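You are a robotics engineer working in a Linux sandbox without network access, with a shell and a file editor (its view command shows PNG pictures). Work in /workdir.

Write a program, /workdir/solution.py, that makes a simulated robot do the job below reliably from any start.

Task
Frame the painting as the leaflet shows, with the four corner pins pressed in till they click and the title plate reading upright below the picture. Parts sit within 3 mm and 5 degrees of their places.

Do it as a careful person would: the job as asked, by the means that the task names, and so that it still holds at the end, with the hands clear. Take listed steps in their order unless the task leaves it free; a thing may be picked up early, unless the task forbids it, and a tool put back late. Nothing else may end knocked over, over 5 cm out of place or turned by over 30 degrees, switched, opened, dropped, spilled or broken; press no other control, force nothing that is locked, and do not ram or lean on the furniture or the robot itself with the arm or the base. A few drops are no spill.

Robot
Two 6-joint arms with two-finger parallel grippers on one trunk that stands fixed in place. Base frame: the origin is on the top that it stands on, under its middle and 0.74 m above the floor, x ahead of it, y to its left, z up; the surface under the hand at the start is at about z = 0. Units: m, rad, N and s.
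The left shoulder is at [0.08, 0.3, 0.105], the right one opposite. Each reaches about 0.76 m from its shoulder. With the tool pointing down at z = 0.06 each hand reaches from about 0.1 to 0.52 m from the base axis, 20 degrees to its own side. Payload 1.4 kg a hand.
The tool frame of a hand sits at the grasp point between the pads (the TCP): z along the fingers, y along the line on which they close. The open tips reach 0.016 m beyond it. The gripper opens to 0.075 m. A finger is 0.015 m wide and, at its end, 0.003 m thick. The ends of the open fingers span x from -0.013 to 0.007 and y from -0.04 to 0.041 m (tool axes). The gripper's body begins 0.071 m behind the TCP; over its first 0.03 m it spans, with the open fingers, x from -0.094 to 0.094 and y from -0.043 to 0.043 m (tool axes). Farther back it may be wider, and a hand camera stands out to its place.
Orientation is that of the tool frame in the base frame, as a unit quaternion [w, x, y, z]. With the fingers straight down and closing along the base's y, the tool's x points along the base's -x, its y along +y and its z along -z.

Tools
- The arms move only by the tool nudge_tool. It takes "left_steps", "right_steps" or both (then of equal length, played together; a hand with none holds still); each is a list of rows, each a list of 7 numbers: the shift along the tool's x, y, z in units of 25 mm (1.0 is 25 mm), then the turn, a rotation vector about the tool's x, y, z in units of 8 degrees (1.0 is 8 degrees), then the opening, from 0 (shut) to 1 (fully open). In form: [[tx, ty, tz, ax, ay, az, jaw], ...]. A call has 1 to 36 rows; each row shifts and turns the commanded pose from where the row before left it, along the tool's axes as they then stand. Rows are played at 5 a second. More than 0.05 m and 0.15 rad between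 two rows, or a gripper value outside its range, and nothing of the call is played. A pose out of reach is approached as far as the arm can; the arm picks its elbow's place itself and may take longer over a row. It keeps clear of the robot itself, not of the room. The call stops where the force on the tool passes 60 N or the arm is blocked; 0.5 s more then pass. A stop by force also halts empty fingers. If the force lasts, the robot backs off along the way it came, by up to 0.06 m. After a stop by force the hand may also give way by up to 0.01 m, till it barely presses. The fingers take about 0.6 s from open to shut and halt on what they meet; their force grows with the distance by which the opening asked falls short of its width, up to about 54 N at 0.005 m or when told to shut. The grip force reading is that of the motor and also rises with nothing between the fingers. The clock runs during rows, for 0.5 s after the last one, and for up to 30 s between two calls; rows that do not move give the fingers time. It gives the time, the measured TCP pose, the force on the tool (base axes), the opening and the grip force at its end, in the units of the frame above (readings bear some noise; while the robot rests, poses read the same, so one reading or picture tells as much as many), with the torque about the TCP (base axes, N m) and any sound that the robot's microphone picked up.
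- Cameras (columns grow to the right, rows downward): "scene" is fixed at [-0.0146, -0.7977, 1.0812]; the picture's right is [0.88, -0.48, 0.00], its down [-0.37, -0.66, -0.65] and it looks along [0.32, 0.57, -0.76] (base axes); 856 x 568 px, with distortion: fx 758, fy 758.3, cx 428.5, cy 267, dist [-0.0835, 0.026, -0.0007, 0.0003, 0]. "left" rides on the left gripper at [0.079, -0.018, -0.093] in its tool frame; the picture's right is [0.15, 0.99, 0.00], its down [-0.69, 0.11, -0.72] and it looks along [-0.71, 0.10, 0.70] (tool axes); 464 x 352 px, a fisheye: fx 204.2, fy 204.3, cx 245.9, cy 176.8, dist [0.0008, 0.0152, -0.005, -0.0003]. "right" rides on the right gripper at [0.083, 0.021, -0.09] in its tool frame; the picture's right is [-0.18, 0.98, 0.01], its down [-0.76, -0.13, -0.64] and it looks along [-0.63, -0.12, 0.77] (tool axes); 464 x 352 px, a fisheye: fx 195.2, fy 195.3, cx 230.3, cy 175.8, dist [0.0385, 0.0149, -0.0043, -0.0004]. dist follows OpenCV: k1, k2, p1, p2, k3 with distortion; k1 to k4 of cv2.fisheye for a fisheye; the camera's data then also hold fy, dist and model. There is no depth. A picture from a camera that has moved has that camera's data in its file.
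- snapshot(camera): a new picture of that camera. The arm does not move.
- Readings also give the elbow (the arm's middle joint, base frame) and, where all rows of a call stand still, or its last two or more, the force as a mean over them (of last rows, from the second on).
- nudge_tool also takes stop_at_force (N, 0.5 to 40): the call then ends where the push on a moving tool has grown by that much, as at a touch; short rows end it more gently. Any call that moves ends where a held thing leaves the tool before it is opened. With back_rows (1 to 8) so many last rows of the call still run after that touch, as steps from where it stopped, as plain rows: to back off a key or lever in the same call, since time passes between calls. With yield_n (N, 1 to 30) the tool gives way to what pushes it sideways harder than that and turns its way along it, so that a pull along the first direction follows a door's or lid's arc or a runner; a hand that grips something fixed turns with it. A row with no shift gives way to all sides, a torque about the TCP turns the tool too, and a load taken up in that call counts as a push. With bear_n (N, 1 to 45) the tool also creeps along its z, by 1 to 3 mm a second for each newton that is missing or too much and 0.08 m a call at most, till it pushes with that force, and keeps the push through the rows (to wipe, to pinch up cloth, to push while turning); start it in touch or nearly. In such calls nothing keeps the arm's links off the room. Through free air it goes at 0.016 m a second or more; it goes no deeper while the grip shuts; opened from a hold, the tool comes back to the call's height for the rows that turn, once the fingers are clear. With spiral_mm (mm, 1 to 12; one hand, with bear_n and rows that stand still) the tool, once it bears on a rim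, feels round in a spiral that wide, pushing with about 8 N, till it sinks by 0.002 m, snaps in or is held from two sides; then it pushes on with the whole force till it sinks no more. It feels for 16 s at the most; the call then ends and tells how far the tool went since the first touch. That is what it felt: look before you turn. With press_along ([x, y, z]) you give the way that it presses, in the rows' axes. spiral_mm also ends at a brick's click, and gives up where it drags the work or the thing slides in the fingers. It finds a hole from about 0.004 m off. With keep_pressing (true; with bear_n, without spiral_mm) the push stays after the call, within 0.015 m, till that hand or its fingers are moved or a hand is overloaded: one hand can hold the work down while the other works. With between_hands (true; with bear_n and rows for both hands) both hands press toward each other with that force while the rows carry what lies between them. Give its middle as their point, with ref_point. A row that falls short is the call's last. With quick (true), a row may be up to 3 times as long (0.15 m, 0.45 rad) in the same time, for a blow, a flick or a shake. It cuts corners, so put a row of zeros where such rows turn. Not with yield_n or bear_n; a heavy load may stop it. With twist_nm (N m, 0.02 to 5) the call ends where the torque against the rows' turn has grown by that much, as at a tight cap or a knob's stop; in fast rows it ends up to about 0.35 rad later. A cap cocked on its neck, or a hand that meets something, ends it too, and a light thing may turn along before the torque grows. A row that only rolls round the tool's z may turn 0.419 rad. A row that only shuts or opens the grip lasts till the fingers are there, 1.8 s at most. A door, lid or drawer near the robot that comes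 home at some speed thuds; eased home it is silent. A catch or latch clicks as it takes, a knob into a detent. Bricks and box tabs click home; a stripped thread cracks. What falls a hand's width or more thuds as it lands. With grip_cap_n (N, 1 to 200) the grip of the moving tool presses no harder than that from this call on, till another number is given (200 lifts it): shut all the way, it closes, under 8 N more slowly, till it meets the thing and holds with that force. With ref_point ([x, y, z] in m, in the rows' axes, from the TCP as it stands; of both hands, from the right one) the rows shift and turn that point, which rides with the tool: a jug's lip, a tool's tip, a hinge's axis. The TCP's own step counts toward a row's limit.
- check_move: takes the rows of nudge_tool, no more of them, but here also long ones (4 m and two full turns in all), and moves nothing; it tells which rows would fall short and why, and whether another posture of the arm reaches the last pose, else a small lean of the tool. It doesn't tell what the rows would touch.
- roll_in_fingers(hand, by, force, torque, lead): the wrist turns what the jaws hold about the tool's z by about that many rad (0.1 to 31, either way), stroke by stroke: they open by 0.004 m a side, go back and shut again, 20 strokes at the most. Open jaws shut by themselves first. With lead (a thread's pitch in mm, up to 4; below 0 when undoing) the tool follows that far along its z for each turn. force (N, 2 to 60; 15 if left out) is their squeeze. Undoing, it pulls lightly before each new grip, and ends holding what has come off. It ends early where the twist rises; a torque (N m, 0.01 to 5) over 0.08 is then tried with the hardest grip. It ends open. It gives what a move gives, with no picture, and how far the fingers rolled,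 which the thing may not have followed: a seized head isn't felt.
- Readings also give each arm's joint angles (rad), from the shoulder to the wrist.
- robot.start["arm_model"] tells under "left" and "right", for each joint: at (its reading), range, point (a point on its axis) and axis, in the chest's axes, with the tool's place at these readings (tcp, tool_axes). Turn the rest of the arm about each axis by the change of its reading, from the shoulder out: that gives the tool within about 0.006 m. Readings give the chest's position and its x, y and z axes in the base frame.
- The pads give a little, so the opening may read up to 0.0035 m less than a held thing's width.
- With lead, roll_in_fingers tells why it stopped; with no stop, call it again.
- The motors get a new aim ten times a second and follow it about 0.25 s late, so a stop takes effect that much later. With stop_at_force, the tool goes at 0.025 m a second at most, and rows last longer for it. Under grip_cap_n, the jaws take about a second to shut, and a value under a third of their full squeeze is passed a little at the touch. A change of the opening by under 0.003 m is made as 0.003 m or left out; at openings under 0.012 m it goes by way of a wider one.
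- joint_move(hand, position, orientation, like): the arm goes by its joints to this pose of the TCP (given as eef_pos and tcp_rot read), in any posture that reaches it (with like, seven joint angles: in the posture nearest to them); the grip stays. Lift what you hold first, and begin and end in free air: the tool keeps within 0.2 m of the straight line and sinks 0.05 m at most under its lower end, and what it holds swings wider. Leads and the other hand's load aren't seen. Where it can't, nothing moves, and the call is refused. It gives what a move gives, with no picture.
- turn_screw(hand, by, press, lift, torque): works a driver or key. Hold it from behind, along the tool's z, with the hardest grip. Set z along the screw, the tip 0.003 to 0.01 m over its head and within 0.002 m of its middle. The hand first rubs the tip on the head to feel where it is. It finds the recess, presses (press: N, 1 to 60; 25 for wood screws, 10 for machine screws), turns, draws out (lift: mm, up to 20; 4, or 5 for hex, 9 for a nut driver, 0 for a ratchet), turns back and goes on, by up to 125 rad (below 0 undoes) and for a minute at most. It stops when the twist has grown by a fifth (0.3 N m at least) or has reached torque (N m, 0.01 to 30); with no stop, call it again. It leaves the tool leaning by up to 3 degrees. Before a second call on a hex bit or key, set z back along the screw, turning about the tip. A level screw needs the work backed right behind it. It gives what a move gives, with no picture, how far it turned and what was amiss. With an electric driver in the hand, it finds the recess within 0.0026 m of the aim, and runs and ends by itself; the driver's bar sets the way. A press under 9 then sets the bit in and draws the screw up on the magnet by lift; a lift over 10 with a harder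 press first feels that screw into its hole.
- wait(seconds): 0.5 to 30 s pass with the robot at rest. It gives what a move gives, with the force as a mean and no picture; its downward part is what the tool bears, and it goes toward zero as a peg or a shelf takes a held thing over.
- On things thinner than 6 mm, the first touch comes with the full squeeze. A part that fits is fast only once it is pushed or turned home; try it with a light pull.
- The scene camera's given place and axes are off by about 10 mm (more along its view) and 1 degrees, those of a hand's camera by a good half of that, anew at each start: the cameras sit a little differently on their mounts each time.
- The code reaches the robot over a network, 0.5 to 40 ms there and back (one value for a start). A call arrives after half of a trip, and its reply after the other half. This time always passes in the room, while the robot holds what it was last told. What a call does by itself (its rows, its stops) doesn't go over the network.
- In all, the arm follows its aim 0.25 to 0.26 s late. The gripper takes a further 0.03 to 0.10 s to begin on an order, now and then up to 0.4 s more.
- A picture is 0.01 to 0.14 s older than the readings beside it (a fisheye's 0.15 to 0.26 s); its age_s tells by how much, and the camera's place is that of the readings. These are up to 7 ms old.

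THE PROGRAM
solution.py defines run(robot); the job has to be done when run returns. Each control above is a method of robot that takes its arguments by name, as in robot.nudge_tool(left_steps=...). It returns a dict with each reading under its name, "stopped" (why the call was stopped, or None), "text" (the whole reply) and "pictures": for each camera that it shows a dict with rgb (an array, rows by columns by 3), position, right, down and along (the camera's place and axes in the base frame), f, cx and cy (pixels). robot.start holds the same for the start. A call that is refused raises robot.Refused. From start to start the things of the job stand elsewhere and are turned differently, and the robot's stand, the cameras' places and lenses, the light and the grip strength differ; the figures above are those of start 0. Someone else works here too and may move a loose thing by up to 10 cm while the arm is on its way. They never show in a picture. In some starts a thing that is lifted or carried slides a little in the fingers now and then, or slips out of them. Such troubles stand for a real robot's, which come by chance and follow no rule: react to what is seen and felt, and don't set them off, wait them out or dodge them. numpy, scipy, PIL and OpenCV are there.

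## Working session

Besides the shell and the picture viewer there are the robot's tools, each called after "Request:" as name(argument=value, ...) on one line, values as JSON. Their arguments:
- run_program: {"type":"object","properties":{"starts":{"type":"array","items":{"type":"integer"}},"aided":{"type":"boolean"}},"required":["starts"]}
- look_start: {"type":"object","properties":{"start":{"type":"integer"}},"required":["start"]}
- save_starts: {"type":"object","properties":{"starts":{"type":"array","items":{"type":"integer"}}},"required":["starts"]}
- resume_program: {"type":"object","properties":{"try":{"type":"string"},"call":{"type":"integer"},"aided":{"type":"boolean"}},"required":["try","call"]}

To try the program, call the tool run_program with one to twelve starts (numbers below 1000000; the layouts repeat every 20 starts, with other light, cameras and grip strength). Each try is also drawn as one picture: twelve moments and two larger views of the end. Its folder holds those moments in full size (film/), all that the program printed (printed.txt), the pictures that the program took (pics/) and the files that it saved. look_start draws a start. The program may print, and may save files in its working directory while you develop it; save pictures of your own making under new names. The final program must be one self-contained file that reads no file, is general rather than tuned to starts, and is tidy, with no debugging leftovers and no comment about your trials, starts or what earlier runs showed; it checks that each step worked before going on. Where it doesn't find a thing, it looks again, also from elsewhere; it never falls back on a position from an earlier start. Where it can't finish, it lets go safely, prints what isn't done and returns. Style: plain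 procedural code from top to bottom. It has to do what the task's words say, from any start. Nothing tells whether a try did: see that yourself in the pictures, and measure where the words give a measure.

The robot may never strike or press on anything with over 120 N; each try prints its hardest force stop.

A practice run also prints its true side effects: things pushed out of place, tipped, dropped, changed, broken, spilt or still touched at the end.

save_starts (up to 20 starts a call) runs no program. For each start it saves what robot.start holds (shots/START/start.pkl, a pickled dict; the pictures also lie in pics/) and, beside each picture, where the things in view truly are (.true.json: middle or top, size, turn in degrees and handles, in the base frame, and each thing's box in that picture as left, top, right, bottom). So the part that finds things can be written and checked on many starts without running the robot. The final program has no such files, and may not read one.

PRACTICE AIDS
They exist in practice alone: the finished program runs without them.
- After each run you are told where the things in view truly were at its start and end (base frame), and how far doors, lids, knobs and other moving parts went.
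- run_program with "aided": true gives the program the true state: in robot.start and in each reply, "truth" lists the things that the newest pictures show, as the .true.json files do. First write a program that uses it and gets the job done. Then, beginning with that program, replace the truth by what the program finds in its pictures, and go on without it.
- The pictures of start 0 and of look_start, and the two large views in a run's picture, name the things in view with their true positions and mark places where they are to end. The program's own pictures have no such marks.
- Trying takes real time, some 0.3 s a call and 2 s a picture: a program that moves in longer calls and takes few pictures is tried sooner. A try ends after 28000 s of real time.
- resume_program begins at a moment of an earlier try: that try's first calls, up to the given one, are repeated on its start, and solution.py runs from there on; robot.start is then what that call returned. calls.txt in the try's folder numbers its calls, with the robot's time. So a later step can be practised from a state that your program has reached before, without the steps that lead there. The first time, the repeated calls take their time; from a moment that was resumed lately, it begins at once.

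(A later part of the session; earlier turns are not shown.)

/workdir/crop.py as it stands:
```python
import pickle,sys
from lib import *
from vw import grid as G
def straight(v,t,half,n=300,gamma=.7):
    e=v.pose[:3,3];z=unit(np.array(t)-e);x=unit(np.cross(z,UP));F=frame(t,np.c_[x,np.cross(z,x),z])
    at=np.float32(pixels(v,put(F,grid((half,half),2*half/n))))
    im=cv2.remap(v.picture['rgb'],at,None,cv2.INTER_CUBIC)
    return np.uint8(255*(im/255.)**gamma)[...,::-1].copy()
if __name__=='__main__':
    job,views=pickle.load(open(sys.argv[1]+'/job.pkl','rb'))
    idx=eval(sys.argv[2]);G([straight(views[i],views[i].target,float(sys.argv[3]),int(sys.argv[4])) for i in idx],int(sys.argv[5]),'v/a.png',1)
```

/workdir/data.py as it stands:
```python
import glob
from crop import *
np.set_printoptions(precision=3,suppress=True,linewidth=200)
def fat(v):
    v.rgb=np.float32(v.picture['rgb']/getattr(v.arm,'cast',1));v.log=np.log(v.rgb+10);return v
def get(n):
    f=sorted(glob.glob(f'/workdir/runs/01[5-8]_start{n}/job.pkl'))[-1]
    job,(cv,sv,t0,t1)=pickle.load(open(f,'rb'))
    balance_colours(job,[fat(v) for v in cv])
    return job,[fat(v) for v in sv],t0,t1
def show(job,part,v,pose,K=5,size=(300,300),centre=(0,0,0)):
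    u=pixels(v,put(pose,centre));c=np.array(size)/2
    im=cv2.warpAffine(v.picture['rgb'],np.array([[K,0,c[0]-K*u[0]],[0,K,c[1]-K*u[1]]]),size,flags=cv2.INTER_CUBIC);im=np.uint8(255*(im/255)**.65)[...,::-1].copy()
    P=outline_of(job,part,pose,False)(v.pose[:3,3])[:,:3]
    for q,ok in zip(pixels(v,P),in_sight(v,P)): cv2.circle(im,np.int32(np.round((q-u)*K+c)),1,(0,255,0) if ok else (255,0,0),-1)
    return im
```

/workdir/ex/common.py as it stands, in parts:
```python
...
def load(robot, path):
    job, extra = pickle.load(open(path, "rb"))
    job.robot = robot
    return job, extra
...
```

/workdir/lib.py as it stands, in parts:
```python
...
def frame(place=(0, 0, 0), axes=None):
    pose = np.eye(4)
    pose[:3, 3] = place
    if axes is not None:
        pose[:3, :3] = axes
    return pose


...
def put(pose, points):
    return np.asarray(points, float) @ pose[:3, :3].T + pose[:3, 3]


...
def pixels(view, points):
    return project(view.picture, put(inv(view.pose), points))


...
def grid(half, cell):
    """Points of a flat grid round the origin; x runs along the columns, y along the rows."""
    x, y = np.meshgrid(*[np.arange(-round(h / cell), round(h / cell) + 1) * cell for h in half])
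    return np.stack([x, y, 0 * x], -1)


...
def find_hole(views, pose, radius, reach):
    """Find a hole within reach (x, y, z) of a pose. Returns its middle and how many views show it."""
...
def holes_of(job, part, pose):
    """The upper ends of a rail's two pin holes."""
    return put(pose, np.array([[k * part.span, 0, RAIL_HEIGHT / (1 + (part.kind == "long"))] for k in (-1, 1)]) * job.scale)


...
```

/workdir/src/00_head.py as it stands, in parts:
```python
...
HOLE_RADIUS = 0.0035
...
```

```bash
cd /workdir; for R in $(ls -d runs/* | tail -2); do cat $R/out.txt; tail -1 $R/calls.txt; done
```

```text
=== MARK cal call 43 t 83.9 real 57
[('long', np.float64(0.8)), ('long', np.float64(0.8)), ('short', np.float64(0.83)), ('short', np.float64(0.74)), ('plate', np.float64(0.74)), ('pin', np.float64(0.89)), ('pin', np.float64(0.89)), ('pin', np.float64(0.86)), ('pin', np.float64(0.85))]
drilled [np.float32(1.99), np.float32(0.02)]
=== MARK sorted call 70 t 163.2 real 110
plan long rail [-0.234 -0.01  -0.007] (np.float64(6.0), True)
take long rail left score 0.76 [-0.92 -2.64  3.17] [-1.13 -0.21  0.66] cost 6.0 [ 0.58 -0.08 -0.81]
  opening 0.0213 0.0223 [ 1.18 -1.95 -0.05] [0.31 0.09 0.39]
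  in hand 0.54 [-1.58  0.4   3.52] [1.03 0.09 0.61] 0.0213
   T held paint [ 0. -0. -0.] long  [-1.  4. 12.] y0 t0
   T free paint [ 0. -0. -0.] long  [-1.  4.  9.] y-1 t0
  swept [ 2.2 -8.7  3.8] [ 8.8 -1.6 -0.2]
  see long rail [[1.1, -0.7, 0.4], [1.1, -0.4, -0.8]] -4 [2, 2] [np.int64(313), np.int64(396)]
   T  paint [-1.  0. -3.] long  [ 0. -0.  9.] y0 t0
plan long rail [-0.277 -0.001 -0.009] (np.float64(2.4), True)
take long rail left score 0.84 [ 1.64  1.87 -1.09] [-0.44 -0.29  0.5 ] cost 2.4 [ 0.15 -0.01 -0.99]
  opening 0.0215 0.0223 [1.1  0.03 0.09] [ 0.2   0.75 -0.4 ]
  in hand 0.74 [-0.16 -0.18 -0.03] [-0.02  0.05 -0.2 ] 0.0215
   T held paint [ 0.  0. -1.] drill [ 2. -6. 11.] y0 t1 | long  [-1. -0.  9.] y0 t0
   T free paint [ 0.  0. -1.] drill [ 2. -6.  9.] y0 t0 | long  [-1. -0.  9.] y0 t0
  swept [2.1 8.8 1.7] [-5.   3.8 -0.8]
  see long rail [[2.2, 0.0, 0.1], [2.2, -0.2, 0.1]] 0 [2, 2] [np.int64(323), np.int64(350)]
   T  paint [-3. -1. -1.] drill [2. 0. 9.] y0 t0 | long  [ 0. -0.  9.] y0 t0
=== MARK long call 138 t 282.9 real 213
plan short rail [ 0.28   0.001 -0.008] (np.float64(3.2), True)
take short rail right score 0.84 [-0.2  -0.4   0.58] [ 1.17 -0.19  0.4 ] cost 3.2 [ 0.31 -0.05 -0.95]
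  opening 0.0213 0.0223 [ 2.48 -0.12  0.48] [-0.1   0.38 -0.18]
  in hand 0.48 [-0.53 -0.04 -0.45] [-0.18  0.09 -0.68] 0.0213
   lowered [  8.1 -11.9  15.7] [1.9 0.9 1.2]
   T lowered paint [-1.  2. -1.] drill [3. 0. 9.] y0 t0 | long  [-1. -0.  9.] y0 t0 | short [  6. -11.  25.] y0 t15
   swept [ -2.5 -10.7  17.3] [-3.6 -4.1 -1.6]
   T swept paint [-1.  2. -1.] drill [-1.  0.  9.] y0 t0 | long  [-1. -0.  9.] y0 t0 | short [-3. -9. 26.] y-1 t15
   down [ -2.3 -12.3   8.3] [2.2 3.  1.7]
   T down paint [-1.  2. -1.] drill [-3. -0.  9.] y0 t0 | long  [-1. -0.  9.] y0 t0 | short [ -2. -12.  18.] y-1 t1
   back [  1.7 -10.5   8.2] [3.4 3.9 1.6]
   T back paint [-1.  2. -1.] drill [1. 0. 9.] y0 t0 | long  [2. 1. 9.] y0 t0 | short [  1. -10.  18.] y-1 t1
  see short rail [[-0.1, -11.6, 7.5], [3.6, -11.6, 8.3]] 8 [2, 2] [np.int64(267), np.int64(378)]
   T  paint [-1.  0. -1.] drill [-0.  0.  9.] y0 t0 | long  [3. 1. 9.] y0 t0 | short [  1. -11.  17.] y-1 t0
  poke right [ 0.09  0.15 -0.98] [0.49 0.85 0.17] [ 0.8 -0.2 -0.9] [-4.7 -2.6 -0.8]
  see short rail [[0.2, 0.3, -0.7], [3.5, 0.3, -0.0]] 4 [2, 2] [np.int64(280), np.int64(356)]
   T  paint [-2.  2. -1.] drill [0. 0. 9.] y0 t0 | long  [2. 1. 9.] y0 t0 | short [2. 2. 9.] y-1 t0
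plan short rail [ 0.191 -0.149 -0.013] (np.float64(4.1), True)
take short rail right score 0.84 [-7.29 -0.67  0.87] [ 1.54  0.58 -1.24] cost 4.1 [ 0.31 -0.08 -0.95]
  opening 0.0215 0.0223 [ 0.55 -0.37  0.18] [-0.1   0.16  0.35]
  in hand 0.76 [-0.09 -0.55 -1.57] [-0.02 -0.17 -0.47] 0.0215
   lowered [ -6.7 -11.4  16.7] [3.4 2.5 3.5]
   T lowered paint [-1. -3. -1.] drill [-0.  0.  9.] y0 t0 | long  [3. 1. 9.] y0 t0 | short [ -6. -12.  25.] y0 t17 | short [2. 1. 9.] y-1 t0
   swept [  5.3 -13.4  14.5] [4.4 7.7 0.1]
   T swept paint [-1. -3. -1.] drill [ 3. -0.  9.] y0 t0 | long  [3. 0. 9.] y0 t0 | short [  5. -16.  22.] y0 t17 | short [3. 1. 9.] y0 t0
   down [  6.2 -10.2  12.7] [3.8 3.5 4.8]
   T down paint [-1. -3. -1.] drill [ 1. -1.  9.] y1 t0 | long  [3. 1. 9.] y0 t0 | short [ 4. -2. 18.] y0 t3 | short [2. 1. 9.] y-1 t0
   back [  5.3 -14.5  12.2] [3.5 0.3 9.8]
   T back paint [-1. -3. -1.] drill [ 1. -2.  9.] y1 t0 | long  [3. 0. 9.] y0 t0 | short [ 3. -4. 18.] y0 t1 | short [ 2. -0.  9.] y-1 t0
  see short rail [[-3.9, -5.1, 6.5], [4.5, -5.3, 8.0]] -20 [2, 2] [np.int64(274), np.int64(364)]
   T  paint [ 1.  1. -0.] drill [ 2. -3.  9.] y1 t0 | long  [2. 0. 9.] y0 t0 | short [ 9. -6. 17.] y3 t0 | short [2. 1. 9.] y-1 t0
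TROUBLE the short rail does not drop into the notches
  not at its place short rail 0.5
plan short rail [-0.118  0.045  0.007] (np.float64(2.8), True)
take short rail left score 0.57 [ 0.5  -0.82  1.45] [0.15 0.35 0.45] cost 2.8 [ 0.27 -0.02 -0.96]
  opening 0.0215 0.0223 [0.23 0.88 0.67] [-0.01  0.28 -0.57]
  in hand 0.46 [ 3.06  0.55 -0.81] [-0.78 -0.41 -0.27] 0.0215
   lowered [ -4.9 -11.6  17.9] [ 0.  -0.3  1.2]
   T lowered paint [-1. -2. -1.] drill [ 1. -2.  9.] y1 t0 | long  [5. 1. 9.] y0 t0 | short [-2. 34. 27.] y0 t15 | short [3. 0. 9.] y-1 t0
   swept [ 5.3 -9.3 16.7] [-4.2  4.9 -1. ]
   T swept paint [-1. -2. -1.] drill [ 3. -1.  9.] y1 t0 | long  [5. 1. 9.] y0 t0 | short [  5. -59.  26.] y-1 t16 | short [4. 0. 9.] y-1 t0
   down [  4.1 -15.5   7.6] [ 4.9 -1.9  2.2]
   T down paint [-1. -2. -1.] drill [ 4. -2.  9.] y1 t1 | long  [5. 1. 9.] y0 t0 | short [ 5. 31. 18.] y1 t2 | short [5. 0. 9.] y0 t0
   back [ -2.  -14.5   8.5] [ 4.3 -2.8  1.4]
   T back paint [-1. -2. -1.] drill [ 1. -3.  9.] y1 t0 | long  [5. 1. 9.] y0 t0 | short [-0. 31. 18.] y1 t1 | short [3. 0. 9.] y-1 t0
TROUBLE the short rail does not lie as it should
plan short rail [-0.125 -0.02   0.006] (np.float64(2.7), True)
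take short rail left score 0.61 [-0.44 -1.96 -2.01] [ 2.65 -0.44  0.23] cost 2.7 [ 0.14 -0.06 -0.99]
  opening 0.0215 0.0223 [1.47 0.22 0.23] [-0.44  0.64  0.18]
  in hand 0.43 [ 0.71 -0.2   2.61] [-2.49  1.05  1.11] 0.0215
   lowered [ -4.9 -11.2  17.1] [ 3.6 -3.3  0.9]
   T lowered paint [ 0. -2. -1.] drill [ 2. -2.  9.] y1 t0 | long  [5. 1. 9.] y0 t0 | short [ -3. -57.  25.] y1 t16 | short [4. 1. 9.] y-1 t0
   swept [ 5.4 -9.3 18.6] [-4.2  4.4 -0.7]
   T swept paint [ 0. -2. -1.] drill [ 4. -2.  9.] y1 t0 | long  [5. 1. 9.] y0 t0 | short [  6. -54.  27.] y0 t16 | short [4. 1. 9.] y-1 t0
   down [  7.5 -14.6   8.9] [ 4.2 -2.6 -0.9]
   T down paint [ 0. -2. -1.] drill [ 8. -2.  9.] y1 t0 | long  [5. 1. 9.] y0 t0 | short [  7. -60.  18.] y1 t3 | short [7. 1. 9.] y1 t0
   back [ -2.5 -13.9   7.3] [ 4.1 -3.5  0.1]
   T back paint [ 0. -2. -1.] drill [ 1. -2.  9.] y1 t0 | long  [5. 1. 9.] y0 t0 | short [ -1. -60.  17.] y2 t3 | short [3. 1. 9.] y-1 t0
  see short rail [[-14.2, 6.3, -1.8], [6.1, 5.1, -8.8]] 0 [2, 2] [np.int64(387), np.int64(311)]
   T  paint [-0. -0. -1.] drill [ 1. -2.  9.] y1 t0 | long  [5. 1. 9.] y0 t0 | short [ -1. -59.  16.] y2 t3 | short [ 3. -0.  9.] y-1 t0
=== MARK short call 303 t 535.2 real 503
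303 535.5 s snapshot
=== MARK cal call 43 t 80.7 real 54
[('long', np.float64(0.85)), ('long', np.float64(0.83)), ('short', np.float64(0.77)), ('short', np.float64(0.76)), ('plate', np.float64(0.86)), ('pin', np.float64(0.92)), ('pin', np.float64(0.92)), ('pin', np.float64(0.91)), ('pin', np.float64(0.87))]
drilled [np.float32(1.99), np.float32(0.01)]
=== MARK sorted call 70 t 165.1 real 110
plan long rail [-0.211 -0.069 -0.009] (np.float64(2.5), True)
take long rail left score 0.81 [-1.62  2.12  0.04] [-2.27 -0.03 -0.2 ] cost 2.5 [ 0.15  0.04 -0.99]
  opening 0.0218 0.0227 [0.99 0.11 0.65] [0.06 0.34 0.23]
  in hand 0.6 [0.28 0.17 0.25] [0.38 0.87 0.26] 0.0218
   T held paint [-0.  0. -1.] long  [-1.  5.  9.] y-1 t0
   T free paint [-0.  0. -1.] long  [-1.  5.  9.] y-1 t0
  swept [ 3.5 -9.1  5.2] [ 7.  -2.4  1. ]
  see long rail [[-0.8, -0.1, -1.8], [-0.8, -2.5, 1.5]] -4 [2, 2] [np.int64(301), np.int64(350)]
   T  paint [-0.  0. -2.] long  [-1. -0.  9.] y0 t0
TROUBLE the long rail does not lie along the canvas
plan long rail [-0.001  0.098  0.   ] (np.float64(3.0), True)
take long rail left score 0.82 [-6.92 -1.66  0.43] [0.34 0.75 0.24] cost 3.0 [ 0.   -0.13 -0.99]
  opening 0.0218 0.0227 [-0.48 -0.3   0.63] [ 0.06 -0.29 -0.3 ]
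  in hand 0.62 [1.26 0.29 1.1 ] [-1.04 -0.79 -0.36] 0.0218
   T held paint [-1. -1. -2.] long  [-5.  5. 11.] y0 t1
   T free paint [-1. -1. -2.] long  [-4.  5.  9.] y0 t0
  swept [ 1.4 -8.8 -0.1] [ 6.8 -2.8  0.3]
  see long rail [[-3.3, 0.7, -0.8], [-3.3, 1.0, -0.1]] -4 [2, 2] [np.int64(383), np.int64(356)]
   T  paint [-2. -3. -2.] long  [-3.  2.  9.] y0 t0
plan long rail [-0.28   0.007 -0.008] (np.float64(2.1), True)
take long rail left score 0.83 [12.14 -2.35 -0.38] [-0.28 -0.28  0.39] cost 2.1 [-0.  0. -1.]
plan long rail [-0.279  0.008 -0.008] (np.float64(2.1), True)
take long rail left score 0.77 [ 0.14 -1.52 -0.88] [0.   0.24 0.89] cost 2.1 [-0.01 -0.   -1.  ]
  opening 0.0218 0.0227 [ 0.79 -0.39 -0.44] [ 0.22  0.31 -0.04]
  in hand 0.87 [-0.05  0.08  0.81] [-0.43 -0.31 -0.17] 0.0218
   T held paint [ 0.  3. -2.] drill [ 1. -6. 11.] y0 t0 | long  [-4.  2.  9.] y0 t0
   T free paint [ 0.  3. -2.] drill [ 1. -6.  9.] y0 t0 | long  [-4.  2.  9.] y0 t0
  swept [0.3 9.3 2.8] [-4.4  2.8 -0.6]
  see long rail [[0.5, -0.4, -0.1], [0.5, -0.9, -0.3]] 0 [2, 2] [np.int64(280), np.int64(311)]
   T  paint [-1.  0. -3.] drill [ 0. -1.  9.] y0 t0 | long  [-3.  2.  9.] y0 t0
=== MARK long call 173 t 311.2 real 235
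plan short rail [ 0.216 -0.055 -0.011] (np.float64(3.6), True)
take short rail right score 0.83 [-3.13  0.1  -0.72] [ 0.86 -0.47  0.09] cost 3.6 [ 0.31 -0.01 -0.95]
  opening 0.0218 0.0227 [ 0.67 -0.19 -0.18] [0.07 0.46 0.06]
  in hand 0.52 [-0.43  0.78  0.38] [-0.61 -1.01  0.08] 0.0218
   lowered [  6.7 -11.5  17.6] [1.  2.1 0.3]
   T lowered paint [ 2.  0. -2.] drill [-0. -1.  9.] y0 t0 | long  [-3.  2.  9.] y0 t0 | short [  5. -13.  26.] y0 t16
   swept [ -8.  -11.5  19. ] [-3.4 -6.8 -1.4]
   T swept paint [ 2.  0. -2.] drill [-2. -2.  9.] y0 t0 | long  [-5.  1.  9.] y0 t0 | short [ -8. -13.  28.] y0 t16
   down [-7.2 -9.4  8.8] [2.8 2.8 3.1]
   T down paint [ 2.  0. -2.] drill [-8. -1.  9.] y1 t0 | long  [-4.  2.  9.] y0 t0 | short [ -6. -12.  18.] y-1 t2
   back [ 2.4 -8.7  8.4] [2.4 5.7 0.2]
   T back paint [ 2.  0. -2.] drill [-0. -1.  9.] y0 t0 | long  [1. 3. 9.] y0 t0 | short [  2. -12.  17.] y0 t0
  see short rail [[1.7, -11.7, 8.2], [2.5, -11.7, 8.1]] 4 [2, 2] [np.int64(345), np.int64(263)]
   T  paint [-0. -0. -1.] drill [ 0. -1.  9.] y0 t0 | long  [2. 3. 9.] y0 t0 | short [  2. -12.  17.] y0 t0
  poke left [-0.04  0.17 -0.98] [-0.25  0.95  0.17] [-0.1 -0.1 -2.3] [-2.8  4.8 -0.5]
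  see short rail [[1.1, 0.1, -0.6], [2.2, 0.1, 0.7]] 0 [2, 2] [np.int64(338), np.int64(342)]
   T  paint [ 1. -1. -2.] drill [1. 0. 9.] y1 t0 | long  [2. 3. 9.] y0 t0 | short [1. 0. 9.] y0 t0
plan short rail [ 0.295  0.134 -0.012] (np.float64(4.3), False)
take short rail right score 0.84 [-0.81  3.16 -0.36] [ 1.28  0.58 -0.44] cost 4.3 [ 0.15  0.03 -0.99]
  opening 0.0221 0.0227 [ 2.05  0.75 -0.57] [-0.47  0.02  0.32]
  in hand 0.85 [-1.23  0.35  0.06] [-0.38  1.06  0.66] 0.0218
plan short rail [ 0.119 -0.202 -0.012] (np.float64(2.6), True)
take short rail left score 0.9 [-5.29 -1.39  0.01] [-0.6   0.09  0.45] cost 2.6 [ 0.04 -0.16 -0.99]
  opening 0.0221 0.0227 [-0.51  0.48 -0.73] [-0.07  0.33 -0.25]
  in hand 0.75 [0.41 0.24 0.33] [ 0.49 -0.42  0.07] 0.0221
   lowered [ -9.8 -11.7  17.8] [0.1 0.3 1.1]
   T lowered paint [-1. -1. -2.] drill [1. 0. 9.] y1 t0 | long  [2. 3. 9.] y0 t0 | short [ 1. -0.  9.] y0 t0 | short [ -8. -13.  28.] y1 t15
   swept [  3.5 -10.1  16.5] [-3.2  3.8 -2.3]
   T swept paint [-1. -1. -2.] drill [3. 0. 9.] y1 t0 | long  [2. 3. 9.] y0 t0 | short [3. 1. 9.] y1 t0 | short [  4. -11.  26.] y1 t15
   down [  4.1 -14.1   8.8] [ 2.8 -1.5  0.8]
   T down paint [-1. -1. -2.] drill [ 5. -0.  9.] y1 t0 | long  [1. 3. 9.] y0 t0 | short [4. 1. 9.] y2 t0 | short [  4. -15.  18.] y2 t1
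   back [ -1.9 -12.8   9.2] [ 3.7 -3.5  1.2]
   T back paint [-1. -1. -2.] drill [-0.  0.  9.] y1 t0 | long  [-1.  2.  9.] y0 t0 | short [0. 0. 9.] y1 t0 | short [ -1. -14.  19.] y1 t2
  see short rail [[-0.3, -15.2, 6.9], [-0.8, -15.2, 8.0]] 0 [2, 2] [np.int64(379), np.int64(319)]
   T  paint [-0. -1. -3.] drill [0. 0. 9.] y1 t0 | long  [0. 2. 9.] y0 t0 | short [0. 0. 9.] y1 t0 | short [ -1. -14.  17.] y1 t0
  poke left [-0.09  0.15 -0.98] [-0.49  0.85  0.17] [-1.   0.1  0.3] [-4.1  1.  -2.2]
  see short rail [[-0.3, 0.4, 0.3], [-0.3, 0.3, 6.9]] -4 [2, 2] [np.int64(353), np.int64(341)]
   T  paint [-1. -3. -3.] drill [-0.  0.  9.] y0 t0 | long  [1. 2. 9.] y0 t0 | short [ 0. -0.  9.] y1 t0 | short [-0.  1. 13.] y1 t2
  poke left [-0.09  0.15 -0.98] [-0.49  0.85  0.17] [-1.4  0.1  0.2] [-3.4  1.5 -0.5]
  see short rail [[-0.3, 0.3, 0.0], [-0.2, 0.2, 7.3]] 0 [2, 2] [np.int64(298), np.int64(302)]
   T  paint [-1. -1. -3.] drill [-1. -1.  9.] y0 t0 | long  [-0.  2.  9.] y0 t0 | short [ 0. -0.  9.] y0 t0 | short [-0.  0. 13.] y0 t2
  poke left [-0.09  0.15 -0.98] [-0.49  0.85  0.17] [-3.1 -0.1 -1.6] [-4.4 -0.2 -2.9]
  see short rail [[-0.6, 0.3, -0.5], [-0.5, 0.1, 7.6]] 0 [2, 2] [np.int64(219), np.int64(352)]
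   T  paint [ 0. -1. -2.] drill [ 0. -1.  9.] y0 t0 | long  [-1.  2.  9.] y-1 t0 | short [0. 1. 9.] y0 t0 | short [-1.  0. 13.] y0 t2
  poke left [-0.09  0.15 -0.98] [-0.49  0.85  0.17] [-3.7  0.1  0.2] [-5.4 -0.5 -0.4]
  see short rail [[-0.6, 0.4, -0.4], [-0.2, 0.2, 7.4]] -4 [2, 2] [np.int64(295), np.int64(353)]
   T  paint [-2. -1. -4.] drill [0. 0. 9.] y0 t0 | long  [-1.  3.  9.] y0 t0 | short [0. 1. 9.] y1 t0 | short [-1.  1. 13.] y0 t2
  poke left [-0.09  0.15 -0.98] [-0.49  0.85  0.17] [-4.1 -0.2 -1. ] [-4.5  1.  -0.9]
TROUBLE the short rail does not drop into the notches
plan short rail [-0.125  0.011  0.002] (np.float64(2.8), True)
take short rail left score 0.87 [ 0.63  0.33 -1.81] [0.3  0.12 0.3 ] cost 2.8 [ 0.03 -0.   -1.  ]
  opening 0.0218 0.0227 [ 0.77  0.13 -0.1 ] [-0.39  0.21  0.74]
  in hand 0.76 [-1.13  0.19  1.23] [-1.24 -0.62  0.66] 0.0218
   lowered [ -9.5 -11.2  17.3] [-0.5 -0.6  1.8]
   T lowered paint [ 0. -2. -3.] drill [-0.  0.  9.] y0 t0 | long  [1. 3. 9.] y-1 t0 | short [1. 1. 9.] y0 t0 | short [ -9. -13.  27.] y0 t15
   swept [ 3.4 -9.9 15.5] [-3.4  3.  -1.3]
   T swept paint [ 0. -2. -3.] drill [1. 0. 9.] y0 t0 | long  [1. 3. 9.] y-1 t0 | short [1. 1. 9.] y0 t0 | short [  2. -10.  25.] y-1 t15
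   down [  5.5 -14.3  10.2] [4.4 0.6 1. ]
   T down paint [ 0. -2. -3.] drill [ 6. -1.  9.] y0 t0 | long  [2. 3. 9.] y-1 t0 | short [4. 1. 9.] y1 t0 | short [  4. -17.  19.] y1 t1
   back [ -1.9 -12.9   9.6] [ 3.7 -4.5  2.2]
   T back paint [ 0. -2. -3.] drill [-0. -1.  9.] y0 t0 | long  [-1.  3.  9.] y-1 t0 | short [0. 1. 9.] y0 t0 | short [ -2. -15.  19.] y0 t3
  see short rail [[-1.0, -14.8, 9.5], [-0.3, -14.9, 6.7]] 4 [2, 2] [np.int64(371), np.int64(335)]
   T  paint [-0. -1. -4.] drill [-0. -1.  9.] y0 t0 | long  [-1.  3.  9.] y-1 t0 | short [0. 1. 9.] y0 t0 | short [ -2. -15.  17.] y0 t0
  poke left [-0.09  0.15 -0.98] [-0.49  0.85  0.17] [-0.9  0.6  1.6] [-3.1  1.6 -1.7]
  see short rail [[0.0, -0.3, -0.4], [-0.6, -0.4, 7.0]] 0 [2, 2] [np.int64(312), np.int64(273)]
   T  paint [-1. -2. -2.] drill [-0.  0.  9.] y0 t0 | long  [-1.  3.  9.] y-1 t0 | short [0. 1. 9.] y0 t0 | short [-1.  0. 13.] y0 t2
  poke left [-0.09  0.15 -0.98] [-0.49  0.85  0.17] [-2.8 -0.1 -2.4] [-4.8  0.2 -1.3]
  see short rail [[0.6, 0.1, -1.0], [-0.3, -0.1, 7.0]] 4 [2, 2] [np.int64(260), np.int64(210)]
   T  paint [-1. -1. -2.] drill [-1. -1.  9.] y0 t0 | long  [-1.  2.  9.] y-1 t0 | short [0. 0. 9.] y0 t0 | short [-1.  1. 13.] y0 t2
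  poke left [-0.09  0.15 -0.98] [-0.49  0.85  0.17] [-3.6 -0.  -1.2] [-4.5  0.9 -0.6]
  see short rail [[-0.0, 0.3, -0.6], [-0.2, 0.1, 7.2]] 0 [2, 2] [np.int64(376), np.int64(264)]
   T  paint [-0. -2. -3.] drill [-0.  0.  9.] y0 t0 | long  [0. 3. 9.] y0 t0 | short [0. 0. 9.] y0 t0 | short [-0.  1. 13.] y0 t2
  poke left [-0.09  0.15 -0.98] [-0.49  0.85  0.17] [-2.9  0.6  0.1] [-4.6  0.6 -2.4]
  see short rail [[-0.4, 0.3, -0.2], [-0.0, 0.2, 7.6]] -4 [2, 2] [np.int64(302), np.int64(355)]
   T  paint [-2. -1. -3.] drill [0. 0. 9.] y0 t0 | long  [-0.  3.  9.] y0 t0 | short [0. 1. 9.] y1 t0 | short [-0.  1. 13.] y0 t2
  poke left [-0.17  0.3  -0.94] [-0.47  0.81  0.34] [-3.8 -0.3 -1. ] [-4.5  0.7 -0.3]
TROUBLE the short rail does not drop into the notches
plan short rail [-0.126  0.019  0.002] (np.float64(2.8), True)
take short rail left score 0.83 [-1.   -0.65 -2.35] [ 0.48 -0.51  0.1 ] cost 2.8 [ 0.04 -0.01 -1.  ]
  opening 0.0218 0.0227 [ 0.5   0.41 -0.23] [-0.25  0.52  0.23]
  in hand 0.76 [-1.29  0.27  2.17] [-1.14  0.24  0.5 ] 0.0218
   lowered [ -9.1 -11.8  17.2] [-2.6  0.9 -0.2]
   T lowered paint [ 1. -1. -2.] drill [1. 0. 9.] y0 t0 | long  [0. 2. 9.] y0 t0 | short [1. 1. 9.] y0 t0 | short [ -8. -14.  26.] y0 t16
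   swept [  3.6 -10.9  17. ] [-4.4  2.5 -0.8]
   T swept paint [ 1. -1. -2.] drill [3. 0. 9.] y0 t0 | long  [0. 2. 9.] y0 t0 | short [1. 1. 9.] y0 t0 | short [  5. -12.  26.] y-1 t16
   down [  5.3 -13.4  10.1] [ 1.3 -0.4  0.6]
   T down paint [ 1. -1. -2.] drill [7. 0. 9.] y0 t0 | long  [2. 2. 9.] y0 t0 | short [5. 2. 9.] y1 t0 | short [  5. -16.  19.] y1 t1
   back [ -2.1 -12.1   9. ] [ 2.6 -2.   0.4]
   T back paint [ 1. -1. -2.] drill [1. 0. 9.] y0 t0 | long  [-2.  2.  9.] y0 t0 | short [0. 2. 9.] y0 t0 | short [ -1. -14.  18.] y0 t2
  see short rail [[0.5, -14.5, 9.4], [-0.7, -14.5, 7.3]] -4 [2, 2] [np.int64(364), np.int64(325)]
   T  paint [-1. -4. -3.] drill [1. 0. 9.] y0 t0 | long  [-2.  2.  9.] y0 t0 | short [0. 2. 9.] y0 t0 | short [ -1. -15.  17.] y0 t0
  poke left [-0.09  0.15 -0.98] [-0.49  0.85  0.17] [-1.2 -0.3  1. ] [-0.3 -2.6  0.3]
  see short rail [[0.6, 0.9, -0.5], [-0.7, 0.9, -1.1]] 0 [2, 2] [np.int64(227), np.int64(358)]
   T  paint [-2. -1. -2.] drill [0. 0. 9.] y0 t0 | long  [-1.  2.  9.] y0 t0 | short [0. 1. 9.] y0 t0 | short [-1.  2.  9.] y0 t0
=== MARK short call 521 t 888.4 real 783
521 888.6 s snapshot
```

```bash
cd /workdir
cat >> data.py <<'E'
def K(f):
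    job,(part,vs)=pickle.load(open(f,'rb')); return job,part,[fat(v) for v in vs]
def plan_crop(v,pose,half,n=160,gamma=.7):
    at=np.float32(pixels(v,put(pose,grid((half,half),2*half/n)[::-1])))
    return np.uint8(255*(cv2.remap(v.picture['rgb'],at,None,cv2.INTER_CUBIC)/255.)**gamma)[...,::-1].copy()
E
cat > t28.py <<'E'
from data import *
ims=[]
for f in sorted(glob.glob('runs/038_start4/k*rail.pkl'))[:7]:
    job,part,vs=K(f)
    for g in holes_of(job,part,job.painting@part.seat):
        short=part.kind=='short'
        p,n=find_hole(vs,frame(g,job.painting[:3,:3])@frame((0,-.005*short,.001+.004*short)),HOLE_RADIUS*job.scale,(0.012, 0.008 + 0.007 * short, 0.003 + 0.006 * short))
        for v in vs[:2]:
            im=plan_crop(v,frame(p,job.painting[:3,:3]),.008,160); cv2.circle(im,(80,80),int(35*job.scale),(0,255,0),1)
            cv2.putText(im,str(((v.pose[:3,3]-p)@job.painting[:3,:3]*100).round().astype(int)),(2,12),0,.4,(255,255,255)); ims.append(im)
G(ims,8,'v/a.png',1)
E
python3 t28.py
```

```text
(no output)
```

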